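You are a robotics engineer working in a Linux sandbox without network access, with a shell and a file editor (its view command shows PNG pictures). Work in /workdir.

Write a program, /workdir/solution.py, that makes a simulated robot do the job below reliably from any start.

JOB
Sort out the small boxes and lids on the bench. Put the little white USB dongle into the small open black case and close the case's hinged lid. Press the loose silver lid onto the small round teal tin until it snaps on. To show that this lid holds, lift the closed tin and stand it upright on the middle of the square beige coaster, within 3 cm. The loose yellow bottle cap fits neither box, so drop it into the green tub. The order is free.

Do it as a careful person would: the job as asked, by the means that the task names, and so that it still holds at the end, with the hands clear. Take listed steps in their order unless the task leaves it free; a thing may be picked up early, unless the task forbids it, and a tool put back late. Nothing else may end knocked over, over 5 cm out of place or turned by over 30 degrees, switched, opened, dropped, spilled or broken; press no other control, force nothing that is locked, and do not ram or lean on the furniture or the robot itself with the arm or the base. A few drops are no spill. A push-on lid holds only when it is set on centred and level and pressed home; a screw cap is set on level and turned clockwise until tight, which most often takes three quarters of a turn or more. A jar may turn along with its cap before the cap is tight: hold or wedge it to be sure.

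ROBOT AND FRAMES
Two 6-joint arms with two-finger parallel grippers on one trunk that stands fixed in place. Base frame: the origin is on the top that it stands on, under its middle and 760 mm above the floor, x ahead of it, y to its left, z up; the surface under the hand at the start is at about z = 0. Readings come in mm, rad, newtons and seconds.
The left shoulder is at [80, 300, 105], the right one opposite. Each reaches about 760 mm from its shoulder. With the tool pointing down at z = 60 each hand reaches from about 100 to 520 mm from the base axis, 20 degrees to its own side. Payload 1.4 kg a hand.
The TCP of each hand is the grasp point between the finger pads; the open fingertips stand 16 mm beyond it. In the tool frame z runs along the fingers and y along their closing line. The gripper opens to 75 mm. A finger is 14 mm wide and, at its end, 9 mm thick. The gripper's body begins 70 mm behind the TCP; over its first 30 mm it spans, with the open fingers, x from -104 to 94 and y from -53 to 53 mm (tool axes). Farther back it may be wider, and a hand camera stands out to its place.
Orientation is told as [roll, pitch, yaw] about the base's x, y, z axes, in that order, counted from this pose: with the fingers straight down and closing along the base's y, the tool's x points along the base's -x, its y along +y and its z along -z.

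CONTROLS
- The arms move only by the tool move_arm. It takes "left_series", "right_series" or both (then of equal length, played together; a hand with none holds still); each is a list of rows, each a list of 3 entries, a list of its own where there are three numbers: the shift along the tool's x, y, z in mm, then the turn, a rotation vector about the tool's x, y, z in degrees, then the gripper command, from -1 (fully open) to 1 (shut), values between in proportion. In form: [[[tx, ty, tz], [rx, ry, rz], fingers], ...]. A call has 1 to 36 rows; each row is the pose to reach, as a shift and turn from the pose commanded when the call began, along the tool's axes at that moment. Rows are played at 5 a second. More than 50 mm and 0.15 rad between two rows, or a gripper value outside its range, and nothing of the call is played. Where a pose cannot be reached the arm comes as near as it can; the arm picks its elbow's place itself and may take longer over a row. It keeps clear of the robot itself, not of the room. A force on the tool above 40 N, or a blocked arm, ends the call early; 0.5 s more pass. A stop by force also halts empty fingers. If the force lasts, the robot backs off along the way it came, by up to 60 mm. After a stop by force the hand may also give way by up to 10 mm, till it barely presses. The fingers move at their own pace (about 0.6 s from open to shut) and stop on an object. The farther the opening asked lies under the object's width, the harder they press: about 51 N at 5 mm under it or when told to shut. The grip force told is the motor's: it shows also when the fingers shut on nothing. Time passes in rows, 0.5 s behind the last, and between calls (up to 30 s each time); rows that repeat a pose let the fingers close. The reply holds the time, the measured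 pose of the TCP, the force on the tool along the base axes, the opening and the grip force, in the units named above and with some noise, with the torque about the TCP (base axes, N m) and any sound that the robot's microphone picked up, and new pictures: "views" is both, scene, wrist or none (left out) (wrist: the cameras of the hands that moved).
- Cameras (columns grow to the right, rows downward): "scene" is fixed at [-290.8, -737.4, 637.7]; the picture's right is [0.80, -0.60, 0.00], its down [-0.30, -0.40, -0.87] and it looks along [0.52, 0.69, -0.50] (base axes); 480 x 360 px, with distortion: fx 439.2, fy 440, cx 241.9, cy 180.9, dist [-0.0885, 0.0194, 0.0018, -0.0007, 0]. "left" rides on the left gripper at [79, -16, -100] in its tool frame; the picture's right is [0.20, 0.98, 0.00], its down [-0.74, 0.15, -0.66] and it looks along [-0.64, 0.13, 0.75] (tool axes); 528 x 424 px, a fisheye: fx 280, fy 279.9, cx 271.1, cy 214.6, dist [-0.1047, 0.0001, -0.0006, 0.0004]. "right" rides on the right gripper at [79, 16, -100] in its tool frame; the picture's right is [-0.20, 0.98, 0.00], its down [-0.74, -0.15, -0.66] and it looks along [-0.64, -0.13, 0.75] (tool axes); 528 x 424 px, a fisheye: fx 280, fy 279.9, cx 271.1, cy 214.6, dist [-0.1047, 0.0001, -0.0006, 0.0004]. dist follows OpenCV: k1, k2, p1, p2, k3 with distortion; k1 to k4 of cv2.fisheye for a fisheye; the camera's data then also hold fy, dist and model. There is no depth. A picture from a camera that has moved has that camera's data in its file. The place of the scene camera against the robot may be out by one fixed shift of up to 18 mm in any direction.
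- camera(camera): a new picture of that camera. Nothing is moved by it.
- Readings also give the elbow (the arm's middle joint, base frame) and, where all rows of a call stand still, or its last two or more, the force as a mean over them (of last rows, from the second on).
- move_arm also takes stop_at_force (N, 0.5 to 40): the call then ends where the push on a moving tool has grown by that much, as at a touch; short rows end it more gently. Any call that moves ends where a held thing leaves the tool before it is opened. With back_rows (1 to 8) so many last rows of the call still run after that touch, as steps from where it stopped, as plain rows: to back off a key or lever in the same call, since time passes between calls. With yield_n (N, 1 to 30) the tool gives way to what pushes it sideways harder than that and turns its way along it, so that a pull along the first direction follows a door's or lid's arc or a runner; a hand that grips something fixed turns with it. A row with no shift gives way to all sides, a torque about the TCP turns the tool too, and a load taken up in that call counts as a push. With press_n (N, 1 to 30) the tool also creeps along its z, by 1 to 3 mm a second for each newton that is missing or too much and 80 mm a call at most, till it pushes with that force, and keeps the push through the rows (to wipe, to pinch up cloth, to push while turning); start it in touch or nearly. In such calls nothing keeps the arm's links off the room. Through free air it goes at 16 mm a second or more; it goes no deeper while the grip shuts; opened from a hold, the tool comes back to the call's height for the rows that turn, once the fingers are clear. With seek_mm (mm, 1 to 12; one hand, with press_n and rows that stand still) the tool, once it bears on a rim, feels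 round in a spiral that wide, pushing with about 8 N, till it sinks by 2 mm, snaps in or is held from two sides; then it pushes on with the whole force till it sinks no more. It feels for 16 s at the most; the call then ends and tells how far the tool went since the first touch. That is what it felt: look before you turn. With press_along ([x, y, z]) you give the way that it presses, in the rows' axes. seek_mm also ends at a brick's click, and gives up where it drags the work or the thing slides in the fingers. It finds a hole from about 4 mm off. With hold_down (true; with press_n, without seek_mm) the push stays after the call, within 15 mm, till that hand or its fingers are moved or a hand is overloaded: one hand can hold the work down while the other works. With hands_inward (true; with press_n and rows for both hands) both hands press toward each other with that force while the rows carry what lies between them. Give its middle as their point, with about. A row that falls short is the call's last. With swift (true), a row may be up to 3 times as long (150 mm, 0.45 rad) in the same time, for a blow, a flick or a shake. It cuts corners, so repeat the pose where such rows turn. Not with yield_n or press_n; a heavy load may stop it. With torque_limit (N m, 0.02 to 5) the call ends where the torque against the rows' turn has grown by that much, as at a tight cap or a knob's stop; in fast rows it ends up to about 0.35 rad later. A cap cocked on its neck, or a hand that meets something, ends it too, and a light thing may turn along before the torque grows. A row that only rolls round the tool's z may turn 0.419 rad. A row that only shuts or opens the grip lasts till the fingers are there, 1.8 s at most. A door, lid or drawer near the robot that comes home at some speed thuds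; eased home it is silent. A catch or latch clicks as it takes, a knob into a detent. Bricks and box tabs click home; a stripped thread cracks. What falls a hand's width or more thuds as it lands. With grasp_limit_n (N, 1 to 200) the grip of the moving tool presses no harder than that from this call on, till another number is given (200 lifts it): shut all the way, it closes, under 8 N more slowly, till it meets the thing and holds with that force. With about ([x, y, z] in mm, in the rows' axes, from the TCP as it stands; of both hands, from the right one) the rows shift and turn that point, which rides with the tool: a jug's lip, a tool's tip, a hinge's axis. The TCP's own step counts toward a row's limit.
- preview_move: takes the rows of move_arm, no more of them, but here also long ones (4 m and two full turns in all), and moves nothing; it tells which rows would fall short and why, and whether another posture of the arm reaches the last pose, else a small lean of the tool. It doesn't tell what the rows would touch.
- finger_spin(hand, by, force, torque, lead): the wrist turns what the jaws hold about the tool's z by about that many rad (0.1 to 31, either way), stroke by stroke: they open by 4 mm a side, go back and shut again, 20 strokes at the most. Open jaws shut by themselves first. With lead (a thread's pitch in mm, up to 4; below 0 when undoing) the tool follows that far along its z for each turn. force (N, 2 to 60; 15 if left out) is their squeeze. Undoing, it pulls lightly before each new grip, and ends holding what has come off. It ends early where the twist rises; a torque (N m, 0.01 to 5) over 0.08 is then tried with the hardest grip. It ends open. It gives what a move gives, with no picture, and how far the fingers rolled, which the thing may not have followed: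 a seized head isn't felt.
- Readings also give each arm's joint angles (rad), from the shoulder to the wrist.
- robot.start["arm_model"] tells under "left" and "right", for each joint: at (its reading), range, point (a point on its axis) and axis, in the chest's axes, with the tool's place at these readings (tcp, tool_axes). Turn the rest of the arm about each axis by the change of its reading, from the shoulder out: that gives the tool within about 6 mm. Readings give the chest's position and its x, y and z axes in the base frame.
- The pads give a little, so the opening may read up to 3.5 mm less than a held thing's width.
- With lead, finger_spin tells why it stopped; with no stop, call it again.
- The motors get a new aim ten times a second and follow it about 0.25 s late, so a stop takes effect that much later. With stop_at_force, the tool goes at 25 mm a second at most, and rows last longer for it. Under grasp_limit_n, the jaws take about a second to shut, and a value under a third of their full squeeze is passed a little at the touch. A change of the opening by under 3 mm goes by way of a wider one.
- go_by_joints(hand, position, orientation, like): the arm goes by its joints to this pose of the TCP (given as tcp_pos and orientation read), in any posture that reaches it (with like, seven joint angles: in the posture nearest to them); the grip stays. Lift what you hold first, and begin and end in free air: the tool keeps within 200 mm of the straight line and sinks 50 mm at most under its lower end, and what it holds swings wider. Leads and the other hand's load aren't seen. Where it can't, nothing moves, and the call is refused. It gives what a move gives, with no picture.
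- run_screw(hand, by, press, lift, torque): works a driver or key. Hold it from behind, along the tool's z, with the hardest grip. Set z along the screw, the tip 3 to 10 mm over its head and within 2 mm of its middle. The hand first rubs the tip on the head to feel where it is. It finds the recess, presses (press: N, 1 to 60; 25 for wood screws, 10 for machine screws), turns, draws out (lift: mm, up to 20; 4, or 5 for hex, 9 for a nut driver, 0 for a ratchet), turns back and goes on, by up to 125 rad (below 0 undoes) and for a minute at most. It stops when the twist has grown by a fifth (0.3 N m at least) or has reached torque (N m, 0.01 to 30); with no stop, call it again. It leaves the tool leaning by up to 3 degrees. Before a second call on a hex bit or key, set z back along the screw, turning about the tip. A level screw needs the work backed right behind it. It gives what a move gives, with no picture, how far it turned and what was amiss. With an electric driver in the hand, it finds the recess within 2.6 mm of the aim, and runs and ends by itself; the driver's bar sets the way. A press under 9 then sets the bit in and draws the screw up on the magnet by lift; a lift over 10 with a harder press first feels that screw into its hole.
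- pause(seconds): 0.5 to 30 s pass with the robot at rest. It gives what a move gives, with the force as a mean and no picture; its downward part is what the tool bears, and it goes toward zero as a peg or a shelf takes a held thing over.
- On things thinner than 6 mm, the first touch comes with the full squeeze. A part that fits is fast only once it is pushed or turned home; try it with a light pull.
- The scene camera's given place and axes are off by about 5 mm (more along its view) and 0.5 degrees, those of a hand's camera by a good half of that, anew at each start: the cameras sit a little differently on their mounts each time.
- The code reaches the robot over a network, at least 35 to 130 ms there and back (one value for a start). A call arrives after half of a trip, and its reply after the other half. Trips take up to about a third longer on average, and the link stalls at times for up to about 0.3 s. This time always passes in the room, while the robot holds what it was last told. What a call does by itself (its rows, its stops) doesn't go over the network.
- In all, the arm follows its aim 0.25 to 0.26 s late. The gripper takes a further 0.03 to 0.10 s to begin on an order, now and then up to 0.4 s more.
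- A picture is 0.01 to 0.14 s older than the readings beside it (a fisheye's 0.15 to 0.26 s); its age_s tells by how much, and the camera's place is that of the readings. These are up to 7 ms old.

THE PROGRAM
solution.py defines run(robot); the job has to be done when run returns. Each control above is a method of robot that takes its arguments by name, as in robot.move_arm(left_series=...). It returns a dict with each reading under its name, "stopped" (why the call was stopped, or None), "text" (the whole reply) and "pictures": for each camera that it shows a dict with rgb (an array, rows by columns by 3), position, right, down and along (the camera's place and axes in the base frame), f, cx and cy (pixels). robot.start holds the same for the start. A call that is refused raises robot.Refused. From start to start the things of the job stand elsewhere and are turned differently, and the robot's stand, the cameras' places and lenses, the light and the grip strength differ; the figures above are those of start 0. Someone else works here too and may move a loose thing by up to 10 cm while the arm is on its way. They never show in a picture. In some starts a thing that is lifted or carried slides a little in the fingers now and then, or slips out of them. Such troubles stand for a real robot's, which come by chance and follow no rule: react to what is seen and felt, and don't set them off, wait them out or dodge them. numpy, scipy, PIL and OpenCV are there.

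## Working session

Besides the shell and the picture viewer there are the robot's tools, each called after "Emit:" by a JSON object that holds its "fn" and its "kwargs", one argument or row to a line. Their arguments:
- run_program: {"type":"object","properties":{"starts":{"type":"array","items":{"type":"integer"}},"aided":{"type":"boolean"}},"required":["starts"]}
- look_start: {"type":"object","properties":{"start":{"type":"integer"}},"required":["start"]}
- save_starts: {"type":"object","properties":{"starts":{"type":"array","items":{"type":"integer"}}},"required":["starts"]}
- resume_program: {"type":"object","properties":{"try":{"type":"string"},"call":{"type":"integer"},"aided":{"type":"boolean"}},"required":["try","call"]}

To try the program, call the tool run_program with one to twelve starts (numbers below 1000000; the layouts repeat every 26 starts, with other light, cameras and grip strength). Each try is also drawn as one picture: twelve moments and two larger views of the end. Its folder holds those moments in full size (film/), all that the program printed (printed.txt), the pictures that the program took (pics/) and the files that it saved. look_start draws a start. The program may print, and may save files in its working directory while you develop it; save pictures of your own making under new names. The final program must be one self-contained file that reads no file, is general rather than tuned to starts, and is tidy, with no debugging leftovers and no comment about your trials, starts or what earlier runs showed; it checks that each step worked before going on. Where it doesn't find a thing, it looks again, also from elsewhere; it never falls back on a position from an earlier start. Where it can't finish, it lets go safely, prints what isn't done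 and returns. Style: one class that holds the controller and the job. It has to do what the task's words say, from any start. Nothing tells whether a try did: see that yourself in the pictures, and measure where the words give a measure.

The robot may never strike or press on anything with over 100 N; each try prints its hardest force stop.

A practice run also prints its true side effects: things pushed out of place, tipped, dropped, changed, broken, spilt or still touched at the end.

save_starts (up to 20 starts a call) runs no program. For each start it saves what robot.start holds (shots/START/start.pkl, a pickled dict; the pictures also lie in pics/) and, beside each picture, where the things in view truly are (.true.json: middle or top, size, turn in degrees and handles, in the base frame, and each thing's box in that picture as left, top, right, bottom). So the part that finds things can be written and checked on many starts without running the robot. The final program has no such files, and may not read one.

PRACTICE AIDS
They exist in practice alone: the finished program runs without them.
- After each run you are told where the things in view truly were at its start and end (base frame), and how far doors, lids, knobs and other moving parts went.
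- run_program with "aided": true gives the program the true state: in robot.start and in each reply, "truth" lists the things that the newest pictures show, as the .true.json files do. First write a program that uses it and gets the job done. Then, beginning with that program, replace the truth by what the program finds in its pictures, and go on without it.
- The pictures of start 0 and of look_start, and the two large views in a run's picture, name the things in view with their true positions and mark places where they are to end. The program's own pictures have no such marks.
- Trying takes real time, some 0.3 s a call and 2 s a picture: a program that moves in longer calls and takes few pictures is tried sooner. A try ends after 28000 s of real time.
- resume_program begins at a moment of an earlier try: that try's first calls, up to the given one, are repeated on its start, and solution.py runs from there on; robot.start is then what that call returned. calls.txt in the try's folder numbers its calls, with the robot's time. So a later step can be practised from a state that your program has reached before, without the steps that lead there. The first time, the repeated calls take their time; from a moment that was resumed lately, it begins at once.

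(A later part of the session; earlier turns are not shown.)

```bash
cd /workdir; cat > tab.py <<'E'
import json,pickle,glob,sys
import numpy as np
names={}
for s in range(26):
    T={}
    for c in ['scene','left','right']:
        for t in json.load(open(f'shots/{s}/pics/000_{c}.true.json'))['things']:
            T.setdefault(t['name'],t); T[t['name']].setdefault('cams','');T[t['name']]['cams']+=c[0]
    for k,t in T.items(): names.setdefault(k,{})[s]=t
for k,v in names.items():
    print(k)
    for s,t in v.items():
        print('  ',s,t['cams'],t['centre'],t.get('size'),t.get('yaw'),t.get('tilt'),t.get('pivot',''),t.get('axis',''),t.get('now',''),t.get('handles',''))
for s in range(26):
    d=pickle.load(open(f'shots/{s}/start.pkl','rb'))
    p=d['pictures']['scene']
    print(s,p['position'],p['along'],p['f'],p['rgb'].shape,d['left_tcp_pos'],d['right_tcp_pos'],d['pictures']['left']['f'],d['pictures']['left']['rgb'].shape, d['chest position'])
E
python3 tab.py
```

```text
usb dongle
   0 slr [292.0, 107.0, 4.0] [29.0, 14.0, 8.0] -172.0 0    
   1 slr [226.0, 19.0, 4.0] [29.0, 14.0, 8.0] 0.0 0    
   2 slr [215.0, 114.0, 4.0] [29.0, 14.0, 8.0] -116.0 0    
   3 slr [117.0, 91.0, 4.0] [29.0, 14.0, 8.0] -27.0 0    
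   4 slr [186.0, 25.0, 4.0] [29.0, 14.0, 8.0] -149.0 0    
   5 slr [131.0, 91.0, 4.0] [29.0, 14.0, 8.0] 122.0 0    
   6 slr [158.0, 127.0, 4.0] [29.0, 14.0, 8.0] -134.0 0    
   7 slr [217.0, 69.0, 4.0] [29.0, 14.0, 8.0] 158.0 0    
   8 slr [172.0, 227.0, 4.0] [29.0, 14.0, 8.0] 21.0 0    
   9 slr [235.0, 54.0, 4.0] [29.0, 14.0, 8.0] -112.0 0    
   10 slr [222.0, 64.0, 4.0] [29.0, 14.0, 8.0] -42.0 0    
   11 slr [118.0, -33.0, 4.0] [29.0, 14.0, 8.0] 17.0 0    
   12 slr [186.0, -4.0, 4.0] [29.0, 14.0, 8.0] 16.0 0    
   13 slr [157.0, 110.0, 4.0] [29.0, 14.0, 8.0] 32.0 0    
   14 slr [218.0, 193.0, 4.0] [29.0, 14.0, 8.0] -67.0 0    
   15 slr [251.0, 21.0, 4.0] [29.0, 14.0, 8.0] -155.0 0    
   16 slr [190.0, 32.0, 4.0] [29.0, 14.0, 8.0] -103.0 0    
   17 slr [165.0, 112.0, 4.0] [29.0, 14.0, 8.0] -64.0 0    
   18 slr [262.0, 167.0, 4.0] [29.0, 14.0, 8.0] 68.0 0    
   20 slr [284.0, 113.0, 4.0] [29.0, 14.0, 8.0] -4.0 0    
   21 slr [318.0, 181.0, 4.0] [29.0, 14.0, 8.0] -136.0 0    
   22 slr [224.0, 92.0, 4.0] [29.0, 14.0, 8.0] 98.0 0    
   23 slr [180.0, 42.0, 4.0] [29.0, 14.0, 8.0] 35.0 0    
   24 slr [236.0, 116.0, 4.0] [29.0, 14.0, 8.0] 156.0 0    
   25 slr [337.0, 226.0, 4.0] [29.0, 14.0, 8.0] 157.0 0    
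charging case
   0 slr [422.0, 204.0, 15.0] [66.0, 58.0, 30.0] 34.0 0    
   1 slr [357.0, 141.0, 15.0] [66.0, 58.0, 30.0] 26.0 0    
   2 slr [261.0, 215.0, 15.0] [66.0, 58.0, 30.0] -102.0 0    
   3 slr [284.0, 328.0, 15.0] [66.0, 58.0, 30.0] -119.0 0    
   4 slr [317.0, 216.0, 15.0] [66.0, 58.0, 30.0] 179.0 0    
   5 slr [355.0, 189.0, 15.0] [66.0, 58.0, 30.0] 56.0 0    
   6 slr [237.0, 219.0, 15.0] [66.0, 58.0, 30.0] -102.0 0    
   7 slr [394.0, 141.0, 15.0] [66.0, 58.0, 30.0] 179.0 0    
   8 slr [386.0, 268.0, 15.0] [66.0, 58.0, 30.0] -139.0 0    
   9 slr [367.0, 300.0, 15.0] [66.0, 58.0, 30.0] -157.0 0    
   10 slr [310.0, 182.0, 15.0] [66.0, 58.0, 30.0] 106.0 0    
   11 slr [359.0, 103.0, 15.0] [66.0, 58.0, 30.0] -170.0 0    
   12 slr [346.0, 144.0, 15.0] [66.0, 58.0, 30.0] 146.0 0    
   13 slr [313.0, 160.0, 15.0] [66.0, 58.0, 30.0] -34.0 0    
   14 slr [356.0, 222.0, 15.0] [66.0, 58.0, 30.0] 138.0 0    
   15 slr [397.0, 127.0, 15.0] [66.0, 58.0, 30.0] -172.0 0    
   16 slr [426.0, 182.0, 15.0] [66.0, 58.0, 30.0] -33.0 0    
   17 slr [431.0, 217.0, 15.0] [66.0, 58.0, 30.0] 75.0 0    
   18 slr [304.0, 321.0, 15.0] [66.0, 58.0, 30.0] -109.0 0    
   19 slr [270.0, 207.0, 15.0] [66.0, 58.0, 30.0] 135.0 0    
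   20 slr [280.0, 180.0, 15.0] [66.0, 58.0, 30.0] -47.0 0    
   21 slr [238.0, 150.0, 15.0] [66.0, 58.0, 30.0] -66.0 0    
   22 slr [368.0, 150.0, 15.0] [66.0, 58.0, 30.0] 167.0 0    
   23 slr [415.0, 247.0, 15.0] [66.0, 58.0, 30.0] 49.0 0    
   24 slr [189.0, 192.0, 15.0] [66.0, 58.0, 30.0] 152.0 0    
   25 slr [404.0, 359.0, 15.0] [66.0, 58.0, 30.0] -70.0 0    
charging case lid
   0 slr [400.0, 237.0, 58.0] None None None [406.0, 228.0, 30.0] [-0.83, -0.56, 0.0] 100.0 [[397.0, 240.0, 87.0]]
   1 slr [340.0, 176.0, 58.0] None None None [344.0, 167.0, 30.0] [-0.9, -0.44, 0.0] 100.0 [[338.0, 180.0, 87.0]]
   2 slr [300.0, 207.0, 58.0] None None None [289.0, 209.0, 30.0] [0.21, 0.98, 0.0] 100.0 [[304.0, 206.0, 87.0]]
   3 slr [318.0, 309.0, 58.0] None None None [309.0, 314.0, 30.0] [0.49, 0.87, 0.0] 100.0 [[322.0, 306.0, 87.0]]
   4 slr [317.0, 177.0, 58.0] None None None [317.0, 187.0, 30.0] [1.0, -0.01, 0.0] 100.0 [[317.0, 172.0, 87.0]]
   5 slr [322.0, 211.0, 58.0] None None None [331.0, 205.0, 30.0] [-0.56, -0.83, 0.0] 100.0 [[319.0, 214.0, 87.0]]
   6 slr [276.0, 211.0, 58.0] None None None [265.0, 213.0, 30.0] [0.21, 0.98, 0.0] 100.0 [[280.0, 210.0, 87.0]]
   7 slr [393.0, 102.0, 58.0] None None None [393.0, 112.0, 30.0] [1.0, -0.02, 0.0] 100.0 [[393.0, 97.0, 87.0]]
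   8 slr [412.0, 238.0, 58.0] None None None [405.0, 246.0, 30.0] [0.75, 0.66, 0.0] 100.0 [[415.0, 235.0, 87.0]]
   9 slr [382.0, 264.0, 58.0] None None None [378.0, 273.0, 30.0] [0.92, 0.39, 0.0] 100.0 [[384.0, 260.0, 87.0]]
   10 slr [272.0, 171.0, 58.0] None None None [282.0, 174.0, 30.0] [0.28, -0.96, 0.0] 100.0 [[268.0, 170.0, 87.0]]
   11 slr [366.0, 64.0, 58.0] None None None [364.0, 74.0, 30.0] [0.98, 0.18, 0.0] 100.0 [[367.0, 60.0, 87.0]]
   12 slr [324.0, 111.0, 58.0] None None None [330.0, 120.0, 30.0] [0.83, -0.56, 0.0] 100.0 [[321.0, 108.0, 87.0]]
   13 slr [335.0, 193.0, 58.0] None None None [329.0, 184.0, 30.0] [-0.82, 0.57, 0.0] 100.0 [[338.0, 196.0, 87.0]]
   14 slr [330.0, 192.0, 58.0] None None None [337.0, 200.0, 30.0] [0.75, -0.66, 0.0] 100.0 [[327.0, 189.0, 87.0]]
   15 slr [402.0, 88.0, 58.0] None None None [401.0, 98.0, 30.0] [0.99, 0.13, 0.0] 100.0 [[403.0, 83.0, 87.0]]
   16 slr [448.0, 215.0, 58.0] None None None [442.0, 206.0, 30.0] [-0.84, 0.55, 0.0] 100.0 [[450.0, 219.0, 87.0]]
   17 slr [393.0, 227.0, 58.0] None None None [403.0, 225.0, 30.0] [-0.27, -0.96, 0.0] 100.0 [[389.0, 229.0, 87.0]]
   18 slr [341.0, 308.0, 58.0] None None None [331.0, 311.0, 30.0] [0.33, 0.94, 0.0] 100.0 [[346.0, 306.0, 87.0]]
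   19 slr [242.0, 179.0, 58.0] None None None [250.0, 186.0, 30.0] [0.71, -0.71, 0.0] 100.0 [[239.0, 176.0, 87.0]]
   20 slr [309.0, 207.0, 58.0] None None None [301.0, 200.0, 30.0] [-0.69, 0.73, 0.0] 100.0 [[312.0, 210.0, 87.0]]
   21 slr [274.0, 166.0, 58.0] None None None [265.0, 162.0, 30.0] [-0.4, 0.92, 0.0] 100.0 [[278.0, 168.0, 87.0]]
   22 slr [359.0, 111.0, 58.0] None None None [362.0, 122.0, 30.0] [0.98, -0.22, 0.0] 100.0 [[358.0, 107.0, 87.0]]
   23 slr [385.0, 273.0, 58.0] None None None [393.0, 266.0, 30.0] [-0.66, -0.75, 0.0] 100.0 [[382.0, 276.0, 87.0]]
   24 slr [171.0, 157.0, 58.0] None None None [175.0, 166.0, 30.0] [0.88, -0.47, 0.0] 100.0 [[168.0, 153.0, 87.0]]
   25 slr [441.0, 372.0, 58.0] None None None [431.0, 369.0, 30.0] [-0.34, 0.94, 0.0] 100.0 [[445.0, 374.0, 87.0]]
string cleaner tin
   0 slr [101.0, -110.0, 39.0] [46.0, 46.0, 78.0] -66.0 0    
   1 slr [171.0, -145.0, 39.0] [46.0, 46.0, 78.0] 157.0 0    
   2 slr [136.0, -74.0, 39.0] [46.0, 46.0, 78.0] -92.0 0    
   3 slr [118.0, -103.0, 39.0] [46.0, 46.0, 78.0] 141.0 0    
   4 slr [212.0, -178.0, 39.0] [46.0, 46.0, 78.0] 117.0 0    
   5 slr [256.0, 72.0, 39.0] [46.0, 46.0, 78.0] 75.0 0    
   6 slr [143.0, -90.0, 39.0] [46.0, 46.0, 78.0] -3.0 0    
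   7 slr [185.0, -106.0, 39.0] [46.0, 46.0, 78.0] -132.0 0    
   8 slr [142.0, 13.0, 39.0] [46.0, 46.0, 78.0] -127.0 0    
   9 slr [233.0, -123.0, 39.0] [46.0, 46.0, 78.0] -151.0 0    
   10 slr [189.0, -125.0, 39.0] [46.0, 46.0, 78.0] 150.0 0    
   11 slr [169.0, -204.0, 39.0] [46.0, 46.0, 78.0] 23.0 0    
   12 slr [106.0, -122.0, 39.0] [46.0, 46.0, 78.0] -73.0 0    
   13 slr [116.0, 27.0, 39.0] [46.0, 46.0, 78.0] 131.0 0    
   14 slr [145.0, 24.0, 39.0] [46.0, 46.0, 78.0] -138.0 0    
   15 slr [178.0, -81.0, 39.0] [46.0, 46.0, 78.0] 3.0 0    
   16 slr [200.0, -114.0, 39.0] [46.0, 46.0, 78.0] 93.0 0    
   17 slr [143.0, -150.0, 39.0] [46.0, 46.0, 78.0] -53.0 0    
   18 slr [107.0, -91.0, 39.0] [46.0, 46.0, 78.0] 123.0 0    
   19 slr [175.0, -170.0, 39.0] [46.0, 46.0, 78.0] -63.0 0    
   20 slr [209.0, -163.0, 39.0] [46.0, 46.0, 78.0] 26.0 0    
   21 slr [171.0, 37.0, 39.0] [46.0, 46.0, 78.0] 84.0 0    
   22 slr [202.0, -157.0, 39.0] [46.0, 46.0, 78.0] -81.0 0    
   23 slr [237.0, -194.0, 39.0] [46.0, 46.0, 78.0] 106.0 0    
   24 slr [256.0, -186.0, 39.0] [46.0, 46.0, 78.0] -74.0 0    
   25 slr [164.0, 97.0, 39.0] [46.0, 46.0, 78.0] 154.0 0    
stone coaster
   0 slr [285.0, -80.0, 6.0] [102.0, 102.0, 11.0] -74.0 0    
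   1 slr [359.0, -4.0, 6.0] [102.0, 102.0, 11.0] 126.0 0    
   2 slr [238.0, -81.0, 6.0] [102.0, 102.0, 11.0] -16.0 0    
   3 slr [246.0, 71.0, 6.0] [102.0, 102.0, 11.0] 174.0 0    
   4 slr [287.0, 1.0, 6.0] [102.0, 102.0, 11.0] -154.0 0    
   5 slr [382.0, 14.0, 6.0] [102.0, 102.0, 11.0] 34.0 0    
   6 slr [344.0, 72.0, 6.0] [102.0, 102.0, 11.0] -10.0 0    
   7 slr [383.0, -82.0, 6.0] [102.0, 102.0, 11.0] 136.0 0    
   8 slr [281.0, 147.0, 6.0] [102.0, 102.0, 11.0] 79.0 0    
   9 slr [389.0, -6.0, 6.0] [102.0, 102.0, 11.0] -90.0 0    
   10 slr [327.0, -63.0, 6.0] [102.0, 102.0, 11.0] -100.0 0    
   11 slr [336.0, -88.0, 6.0] [102.0, 102.0, 11.0] -71.0 0    
   12 slr [380.0, -112.0, 6.0] [102.0, 102.0, 11.0] -57.0 0    
   13 slr [360.0, -10.0, 6.0] [102.0, 102.0, 11.0] 143.0 0    
   14 slr [315.0, 63.0, 6.0] [102.0, 102.0, 11.0] 177.0 0    
   15 slr [371.0, -117.0, 6.0] [102.0, 102.0, 11.0] 72.0 0    
   16 slr [240.0, 112.0, 6.0] [102.0, 102.0, 11.0] -91.0 0    
   17 slr [304.0, -9.0, 6.0] [102.0, 102.0, 11.0] -61.0 0    
   18 slr [362.0, 67.0, 6.0] [102.0, 102.0, 11.0] -66.0 0    
   19 slr [376.0, -41.0, 6.0] [102.0, 102.0, 11.0] -117.0 0    
   20 slr [347.0, 3.0, 6.0] [102.0, 102.0, 11.0] 81.0 0    
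   21 slr [401.0, -36.0, 6.0] [102.0, 102.0, 11.0] 161.0 0    
   22 slr [296.0, -3.0, 6.0] [102.0, 102.0, 11.0] -81.0 0    
   23 slr [292.0, -52.0, 6.0] [102.0, 102.0, 11.0] -6.0 0    
   24 slr [294.0, 6.0, 6.0] [102.0, 102.0, 11.0] -157.0 0    
   25 slr [390.0, 78.0, 6.0] [102.0, 102.0, 11.0] 27.0 0    
lid
   0 slr [250.0, -260.0, 7.0] [32.0, 32.0, 13.0] 0.0 0    
   1 slr [250.0, -310.0, 7.0] [32.0, 32.0, 13.0] 0.0 0    
   2 slr [250.0, -310.0, 7.0] [32.0, 32.0, 13.0] 0.0 0    
   3 slr [250.0, -210.0, 7.0] [32.0, 32.0, 13.0] 0.0 0    
   4 slr [250.0, -310.0, 7.0] [32.0, 32.0, 13.0] 0.0 0    
   5 slr [250.0, -210.0, 7.0] [32.0, 32.0, 13.0] 0.0 0    
   6 slr [250.0, -210.0, 7.0] [32.0, 32.0, 13.0] 0.0 0    
   7 slr [250.0, -310.0, 7.0] [32.0, 32.0, 13.0] 0.0 0    
   8 slr [250.0, -110.0, 7.0] [32.0, 32.0, 13.0] 0.0 0    
   9 slr [250.0, -210.0, 7.0] [32.0, 32.0, 13.0] 0.0 0    
   10 slr [250.0, -310.0, 7.0] [32.0, 32.0, 13.0] 0.0 0    
   11 slr [250.0, -310.0, 7.0] [32.0, 32.0, 13.0] 0.0 0    
   12 slr [250.0, -310.0, 7.0] [32.0, 32.0, 13.0] 0.0 0    
   13 slr [250.0, -210.0, 7.0] [32.0, 32.0, 13.0] 0.0 0    
   14 slr [250.0, -260.0, 7.0] [32.0, 32.0, 13.0] 0.0 0    
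   15 slr [250.0, -310.0, 7.0] [32.0, 32.0, 13.0] 0.0 0    
   16 slr [250.0, -210.0, 7.0] [32.0, 32.0, 13.0] 0.0 0    
   17 slr [250.0, -210.0, 7.0] [32.0, 32.0, 13.0] 0.0 0    
   18 slr [250.0, -210.0, 7.0] [32.0, 32.0, 13.0] 0.0 0    
   19 slr [250.0, -310.0, 7.0] [32.0, 32.0, 13.0] 0.0 0    
   20 slr [250.0, -310.0, 7.0] [32.0, 32.0, 13.0] 0.0 0    
   21 slr [250.0, -260.0, 7.0] [32.0, 32.0, 13.0] 0.0 0    
   22 slr [250.0, -310.0, 7.0] [32.0, 32.0, 13.0] 0.0 0    
   23 slr [250.0, -260.0, 7.0] [32.0, 32.0, 13.0] 0.0 0    
   24 slr [250.0, -260.0, 7.0] [32.0, 32.0, 13.0] 0.0 0    
   25 slr [250.0, -110.0, 7.0] [32.0, 32.0, 13.0] 0.0 0    
dead cell tub
   0 slr [321.0, -380.0, 35.0] [110.0, 110.0, 70.0] 151.0 0    
   1 slr [314.0, -422.0, 35.0] [110.0, 110.0, 70.0] -63.0 0    
   2 slr [324.0, -425.0, 35.0] [110.0, 110.0, 70.0] -150.0 0    
   3 slr [319.0, -305.0, 35.0] [110.0, 110.0, 70.0] -12.0 0    
   4 slr [276.0, -491.0, 35.0] [110.0, 110.0, 70.0] -122.0 0    
   5 slr [383.0, -246.0, 35.0] [110.0, 110.0, 70.0] 178.0 0    
   6 slr [355.0, -261.0, 35.0] [110.0, 110.0, 70.0] -61.0 0    
   7 slr [238.0, -428.0, 35.0] [110.0, 110.0, 70.0] 133.0 0    
   8 slr [321.0, -301.0, 35.0] [110.0, 110.0, 70.0] 151.0 0    
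   9 slr [318.0, -324.0, 35.0] [110.0, 110.0, 70.0] 26.0 0    
   10 slr [390.0, -499.0, 35.0] [110.0, 110.0, 70.0] -94.0 0    
   11 slr [365.0, -486.0, 35.0] [110.0, 110.0, 70.0] -84.0 0    
   12 slr [337.0, -423.0, 35.0] [110.0, 110.0, 70.0] -14.0 0    
   13 slr [323.0, -392.0, 35.0] [110.0, 110.0, 70.0] -5.0 0    
   14 slr [287.0, -416.0, 35.0] [110.0, 110.0, 70.0] 72.0 0    
   15 slr [291.0, -478.0, 35.0] [110.0, 110.0, 70.0] 80.0 0    
   16 slr [255.0, -317.0, 35.0] [110.0, 110.0, 70.0] -126.0 0    
   17 slr [355.0, -323.0, 35.0] [110.0, 110.0, 70.0] 15.0 0    
   18 slr [287.0, -382.0, 35.0] [110.0, 110.0, 70.0] 165.0 0    
   19 slr [375.0, -353.0, 35.0] [110.0, 110.0, 70.0] 144.0 0    
   20 slr [398.0, -347.0, 35.0] [110.0, 110.0, 70.0] -11.0 0    
   21 slr [266.0, -410.0, 35.0] [110.0, 110.0, 70.0] -94.0 0    
   22 slr [247.0, -412.0, 35.0] [110.0, 110.0, 70.0] 111.0 0    
   23 slr [345.0, -371.0, 35.0] [110.0, 110.0, 70.0] -54.0 0    
   24 slr [302.0, -391.0, 35.0] [110.0, 110.0, 70.0] -116.0 0    
   25 slr [275.0, -255.0, 35.0] [110.0, 110.0, 70.0] -116.0 0    
tin lid
   0 slr [350.0, -180.0, 6.0] [48.0, 48.0, 12.0] 0.0 0    
   1 slr [350.0, -230.0, 6.0] [48.0, 48.0, 12.0] 0.0 0    
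   2 slr [350.0, -230.0, 6.0] [48.0, 48.0, 12.0] 0.0 0    
   3 slr [350.0, -130.0, 6.0] [48.0, 48.0, 12.0] 0.0 0    
   4 slr [350.0, -230.0, 6.0] [48.0, 48.0, 12.0] 0.0 0    
   5 slr [350.0, -130.0, 6.0] [48.0, 48.0, 12.0] 0.0 0    
   6 slr [350.0, -130.0, 6.0] [48.0, 48.0, 12.0] 0.0 0    
   7 slr [350.0, -230.0, 6.0] [48.0, 48.0, 12.0] 0.0 0    
   8 slr [350.0, -30.0, 6.0] [48.0, 48.0, 12.0] 0.0 0    
   9 slr [350.0, -130.0, 6.0] [48.0, 48.0, 12.0] 0.0 0    
   10 slr [350.0, -230.0, 6.0] [48.0, 48.0, 12.0] 0.0 0    
   11 slr [350.0, -230.0, 6.0] [48.0, 48.0, 12.0] 0.0 0    
   12 slr [350.0, -230.0, 6.0] [48.0, 48.0, 12.0] 0.0 0    
   13 slr [350.0, -130.0, 6.0] [48.0, 48.0, 12.0] 0.0 0    
   14 slr [350.0, -180.0, 6.0] [48.0, 48.0, 12.0] 0.0 0    
   15 slr [350.0, -230.0, 6.0] [48.0, 48.0, 12.0] 0.0 0    
   16 slr [350.0, -130.0, 6.0] [48.0, 48.0, 12.0] 0.0 0    
   17 slr [350.0, -130.0, 6.0] [48.0, 48.0, 12.0] 0.0 0    
   18 slr [350.0, -130.0, 6.0] [48.0, 48.0, 12.0] 0.0 0    
   19 slr [350.0, -230.0, 6.0] [48.0, 48.0, 12.0] 0.0 0    
   20 slr [350.0, -230.0, 6.0] [48.0, 48.0, 12.0] 0.0 0    
   21 slr [350.0, -180.0, 6.0] [48.0, 48.0, 12.0] 0.0 0    
   22 slr [350.0, -230.0, 6.0] [48.0, 48.0, 12.0] 0.0 0    
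   23 slr [350.0, -180.0, 6.0] [48.0, 48.0, 12.0] 0.0 0    
   24 slr [350.0, -180.0, 6.0] [48.0, 48.0, 12.0] 0.0 0    
   25 slr [350.0, -30.0, 6.0] [48.0, 48.0, 12.0] 0.0 0    
headphones
   0 slr [270.0, 480.0, 37.0] [165.0, 183.0, 73.0] 80.0 0    [[186.0, 495.0, 17.0]]
   1 slr [270.0, 430.0, 37.0] [165.0, 183.0, 73.0] 80.0 0    [[186.0, 445.0, 17.0]]
   2 slr [270.0, 430.0, 37.0] [165.0, 183.0, 73.0] 80.0 0    [[186.0, 445.0, 17.0]]
   3 slr [270.0, 530.0, 37.0] [165.0, 183.0, 73.0] 80.0 0    [[186.0, 545.0, 17.0]]
   4 slr [270.0, 430.0, 37.0] [165.0, 183.0, 73.0] 80.0 0    [[186.0, 445.0, 17.0]]
   5 slr [270.0, 530.0, 37.0] [165.0, 183.0, 73.0] 80.0 0    [[186.0, 545.0, 17.0]]
   6 slr [270.0, 530.0, 37.0] [165.0, 183.0, 73.0] 80.0 0    [[186.0, 545.0, 17.0]]
   7 slr [270.0, 430.0, 37.0] [165.0, 183.0, 73.0] 80.0 0    [[186.0, 445.0, 17.0]]
   8 slr [270.0, 630.0, 37.0] [165.0, 183.0, 73.0] 80.0 0    [[186.0, 645.0, 17.0]]
   9 slr [270.0, 530.0, 37.0] [165.0, 183.0, 73.0] 80.0 0    [[186.0, 545.0, 17.0]]
   10 slr [270.0, 430.0, 37.0] [165.0, 183.0, 73.0] 80.0 0    [[186.0, 445.0, 17.0]]
   11 slr [270.0, 430.0, 37.0] [165.0, 183.0, 73.0] 80.0 0    [[186.0, 445.0, 17.0]]
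   12 slr [270.0, 430.0, 37.0] [165.0, 183.0, 73.0] 80.0 0    [[186.0, 445.0, 17.0]]
   13 slr [270.0, 530.0, 37.0] [165.0, 183.0, 73.0] 80.0 0    [[186.0, 545.0, 17.0]]
   14 slr [270.0, 480.0, 37.0] [165.0, 183.0, 73.0] 80.0 0    [[186.0, 495.0, 17.0]]
   15 slr [270.0, 430.0, 37.0] [165.0, 183.0, 73.0] 80.0 0    [[186.0, 445.0, 17.0]]
   16 slr [270.0, 530.0, 37.0] [165.0, 183.0, 73.0] 80.0 0    [[186.0, 545.0, 17.0]]
   17 slr [270.0, 530.0, 37.0] [165.0, 183.0, 73.0] 80.0 0    [[186.0, 545.0, 17.0]]
   18 slr [270.0, 530.0, 37.0] [165.0, 183.0, 73.0] 80.0 0    [[186.0, 545.0, 17.0]]
   19 slr [270.0, 430.0, 37.0] [165.0, 183.0, 73.0] 80.0 0    [[186.0, 445.0, 17.0]]
   20 slr [270.0, 430.0, 37.0] [165.0, 183.0, 73.0] 80.0 0    [[186.0, 445.0, 17.0]]
   21 slr [270.0, 480.0, 37.0] [165.0, 183.0, 73.0] 80.0 0    [[186.0, 495.0, 17.0]]
   22 slr [270.0, 430.0, 37.0] [165.0, 183.0, 73.0] 80.0 0    [[186.0, 445.0, 17.0]]
   23 slr [270.0, 480.0, 37.0] [165.0, 183.0, 73.0] 80.0 0    [[186.0, 495.0, 17.0]]
   24 slr [270.0, 480.0, 37.0] [165.0, 183.0, 73.0] 80.0 0    [[186.0, 495.0, 17.0]]
   25 slr [270.0, 630.0, 37.0] [165.0, 183.0, 73.0] 80.0 0    [[186.0, 645.0, 17.0]]
pen pot
   0 slr [380.0, 640.0, 49.0] [80.0, 80.0, 98.0] 0.0 0    
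   1 slr [380.0, 590.0, 49.0] [80.0, 80.0, 98.0] 0.0 0    
   2 slr [380.0, 590.0, 49.0] [80.0, 80.0, 98.0] 0.0 0    
   3 slr [380.0, 690.0, 49.0] [80.0, 80.0, 98.0] 0.0 0    
   4 slr [380.0, 590.0, 49.0] [80.0, 80.0, 98.0] 0.0 0    
   5 slr [380.0, 690.0, 49.0] [80.0, 80.0, 98.0] 0.0 0    
   6 slr [380.0, 690.0, 49.0] [80.0, 80.0, 98.0] 0.0 0    
   7 slr [380.0, 590.0, 49.0] [80.0, 80.0, 98.0] 0.0 0    
   9 slr [380.0, 690.0, 49.0] [80.0, 80.0, 98.0] 0.0 0    
   10 slr [380.0, 590.0, 49.0] [80.0, 80.0, 98.0] 0.0 0    
   11 slr [380.0, 590.0, 49.0] [80.0, 80.0, 98.0] 0.0 0    
   12 slr [380.0, 590.0, 49.0] [80.0, 80.0, 98.0] 0.0 0    
   13 slr [380.0, 690.0, 49.0] [80.0, 80.0, 98.0] 0.0 0    
   14 slr [380.0, 640.0, 49.0] [80.0, 80.0, 98.0] 0.0 0    
   15 slr [380.0, 590.0, 49.0] [80.0, 80.0, 98.0] 0.0 0    
   16 slr [380.0, 690.0, 49.0] [80.0, 80.0, 98.0] 0.0 0    
   17 slr [380.0, 690.0, 49.0] [80.0, 80.0, 98.0] 0.0 0    
   18 slr [380.0, 690.0, 49.0] [80.0, 80.0, 98.0] 0.0 0    
   19 slr [380.0, 590.0, 49.0] [80.0, 80.0, 98.0] 0.0 0    
   20 slr [380.0, 590.0, 49.0] [80.0, 80.0, 98.0] 0.0 0    
   21 slr [380.0, 640.0, 49.0] [80.0, 80.0, 98.0] 0.0 0    
   22 slr [380.0, 590.0, 49.0] [80.0, 80.0, 98.0] 0.0 0    
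   23 slr [380.0, 640.0, 49.0] [80.0, 80.0, 98.0] 0.0 0    
   24 slr [380.0, 640.0, 49.0] [80.0, 80.0, 98.0] 0.0 0    
marker pen
   1 slr [50.0, 530.0, 9.0] [135.0, 20.0, 18.0] 70.0 0    
   2 slr [50.0, 530.0, 9.0] [135.0, 20.0, 18.0] 70.0 0    
   4 slr [50.0, 530.0, 9.0] [135.0, 20.0, 18.0] 70.0 0    
   7 slr [50.0, 530.0, 9.0] [135.0, 20.0, 18.0] 70.0 0    
   10 slr [50.0, 530.0, 9.0] [135.0, 20.0, 18.0] 70.0 0    
   12 slr [50.0, 530.0, 9.0] [135.0, 20.0, 18.0] 70.0 0    
   15 slr [50.0, 530.0, 9.0] [135.0, 20.0, 18.0] 70.0 0    
   19 slr [50.0, 530.0, 9.0] [135.0, 20.0, 18.0] 70.0 0    
0 [-290.8 -737.4  637.7] [ 0.5229  0.6908 -0.4994] 439.2 (360, 480, 3) [400.0, 297.3, 113.4] [399.1, -297.3, 131.1] 280.0 (424, 528, 3) [0.0, 0.0, 104.9]
1 [-524.3 -846.8  892.9] [ 0.5962  0.5719 -0.5634] 439.2 (360, 480, 3) [399.2, 297.3, 131.6] [398.8, -297.1, 131.1] 280.0 (424, 528, 3) [0.1, 0.2, 105.2]
2 [-306.2 -734.5  672.1] [ 0.5501  0.6402 -0.5362] 439.2 (360, 480, 3) [398.4, 297.8, 123.5] [400.1, -297.9, 130.9] 280.0 (424, 528, 3) [0.1, -0.0, 104.9]
3 [-334.8  703.  1097.2] [ 0.4027 -0.5524 -0.7299] 439.2 (360, 480, 3) [399.0, 297.3, 131.8] [398.4, -297.2, 130.9] 280.0 (424, 528, 3) [0.0, -0.0, 105.1]
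4 [-376.1 -660.   731.5] [ 0.6232  0.508  -0.5946] 433.3 (360, 480, 3) [399.7, 297.4, 108.7] [399.0, -297.3, 130.9] 280.0 (424, 528, 3) [-0.1, 0.1, 105.0]
5 [608.2 229.8 849.6] [-0.4189 -0.3179 -0.8505] 418.3 (360, 480, 3) [399.6, 297.3, 115.7] [396.8, -297.9, 131.6] 280.0 (424, 528, 3) [0.1, -0.1, 105.1]
6 [694.  -84.  834.5] [-0.5953  0.0562 -0.8015] 398.7 (360, 480, 3) [397.2, 297.2, 132.5] [399.4, -297.7, 131.0] 280.0 (424, 528, 3) [0.2, 0.0, 105.1]
7 [398.9 365.5 922.7] [-0.2826 -0.4781 -0.8316] 331.4 (360, 480, 3) [397.0, 298.2, 132.1] [399.3, -297.4, 130.9] 280.0 (424, 528, 3) [-0.1, 0.0, 105.0]
8 [-148.2 -631.7  787.9] [ 0.384   0.6431 -0.6625] 407.0 (360, 480, 3) [398.5, 297.3, 133.1] [398.7, -297.2, 131.2] 280.0 (424, 528, 3) [-0.2, -0.1, 105.1]
9 [-234.3  602.5  624.4] [ 0.5446 -0.6575 -0.5206] 439.2 (360, 480, 3) [398.8, 297.3, 131.8] [398.8, -297.5, 131.0] 280.0 (424, 528, 3) [-0.0, 0.1, 105.1]
10 [-465.6 -772.7 1054.4] [ 0.5581  0.4868 -0.672 ] 439.2 (360, 480, 3) [399.0, 297.5, 131.3] [397.8, -297.4, 130.9] 280.0 (424, 528, 3) [-0.1, 0.1, 104.9]
11 [386.3 395.9 927.6] [-0.2408 -0.5334 -0.8109] 345.2 (360, 480, 3) [399.6, 297.1, 118.3] [399.6, -297.4, 130.8] 280.0 (424, 528, 3) [0.1, -0.0, 105.1]
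12 [533.6 266.9 927.8] [-0.3379 -0.3912 -0.856 ] 345.7 (360, 480, 3) [398.2, 297.4, 134.2] [399.4, -297.0, 130.6] 280.0 (424, 528, 3) [0.2, -0.0, 105.0]
13 [506.7 347.2 889.6] [-0.3666 -0.4679 -0.8041] 348.9 (360, 480, 3) [398.5, 297.5, 132.0] [398.4, -297.6, 131.0] 280.0 (424, 528, 3) [0.1, 0.1, 105.2]
14 [-221.6 -594.6  852.9] [ 0.4556  0.5156 -0.7256] 404.5 (360, 480, 3) [397.9, 297.7, 131.8] [399.0, -297.4, 131.0] 280.0 (424, 528, 3) [-0.1, 0.1, 105.1]
15 [462.9 361.3 914.3] [-0.2898 -0.4935 -0.8201] 323.4 (360, 480, 3) [396.6, 297.8, 126.7] [399.8, -297.1, 130.6] 280.0 (424, 528, 3) [-0.0, 0.0, 105.0]
16 [-265.  -556.   689.9] [ 0.5902  0.5436 -0.5968] 403.1 (360, 480, 3) [398.8, 297.1, 120.2] [398.8, -297.6, 131.1] 280.0 (424, 528, 3) [-0.1, 0.0, 104.9]
17 [-424.  -964.2 1407.7] [ 0.3829  0.569  -0.7278] 439.2 (360, 480, 3) [398.5, 297.0, 133.1] [397.9, -297.4, 130.8] 280.0 (424, 528, 3) [-0.1, -0.1, 105.0]
18 [-255.4  544.9  772.4] [ 0.4695 -0.599  -0.6487] 426.5 (360, 480, 3) [398.7, 297.1, 131.9] [398.3, -297.3, 131.0] 280.0 (424, 528, 3) [-0.1, -0.1, 105.0]
19 [-929.8 -891.7  999.8] [ 0.6966  0.5098 -0.5048] 439.2 (360, 480, 3) [399.1, 297.1, 126.0] [399.4, -297.1, 130.6] 280.0 (424, 528, 3) [0.1, -0.0, 104.9]
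20 [ 279.9 -790.   595.1] [-0.078   0.8203 -0.5666] 367.0 (360, 480, 3) [396.7, 297.0, 132.0] [398.7, -297.6, 131.1] 280.0 (424, 528, 3) [0.0, 0.1, 105.1]
21 [644.3 249.7 865.5] [-0.5072 -0.3717 -0.7775] 349.5 (360, 480, 3) [399.0, 297.5, 131.6] [398.2, -297.7, 131.0] 280.0 (424, 528, 3) [0.0, 0.1, 105.0]
22 [-229.2 -664.6  727.6] [ 0.4671  0.5999 -0.6495] 392.1 (360, 480, 3) [396.1, 297.5, 132.0] [399.1, -297.7, 130.9] 280.0 (424, 528, 3) [0.1, 0.0, 104.9]
23 [-388.5  814.1  882.2] [ 0.5323 -0.6667 -0.5217] 439.2 (360, 480, 3) [397.3, 297.1, 132.3] [398.8, -297.9, 131.2] 280.0 (424, 528, 3) [0.0, -0.1, 105.0]
24 [694.2 309.7 782.9] [-0.5859 -0.4208 -0.6926] 401.6 (360, 480, 3) [398.3, 297.2, 136.1] [399.4, -297.5, 130.7] 280.0 (424, 528, 3) [0.1, 0.0, 105.0]
25 [-820.2  906.7 1174.5] [ 0.6254 -0.5146 -0.5866] 439.2 (360, 480, 3) [398.0, 297.3, 131.7] [399.1, -297.7, 130.9] 280.0 (424, 528, 3) [0.1, -0.0, 105.1]
```

```bash
cd /workdir; mkdir -p v; cat > mont.py <<'E'
import cv2,numpy as np,pickle
def mont(ims,cols,path,scale=1):
    h=max(i.shape[0] for i in ims);w=max(i.shape[1] for i in ims)
    rows=(len(ims)+cols-1)//cols
    M=np.zeros((rows*h,cols*w,3),np.uint8)
    for k,i in enumerate(ims):
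        M[k//cols*h:k//cols*h+i.shape[0],k%cols*w:k%cols*w+i.shape[1]]=i
    if scale!=1: M=cv2.resize(M,None,fx=scale,fy=scale,interpolation=cv2.INTER_AREA if scale<1 else cv2.INTER_CUBIC)
    cv2.imwrite(path,M[...,::-1])
if __name__=='__main__':
  for part,(a,b) in enumerate([(0,12),(12,26)]):
    ims=[]
    for s in range(a,b):
        im=pickle.load(open(f'shots/{s}/start.pkl','rb'))['pictures']['scene']['rgb'].copy()
        cv2.putText(im,str(s),(5,25),0,0.8,(255,255,0),2); ims.append(im)
    mont(ims,4,f'v/scenes{part}.png')
E
python3 mont.py
```

```text
(no output)
```

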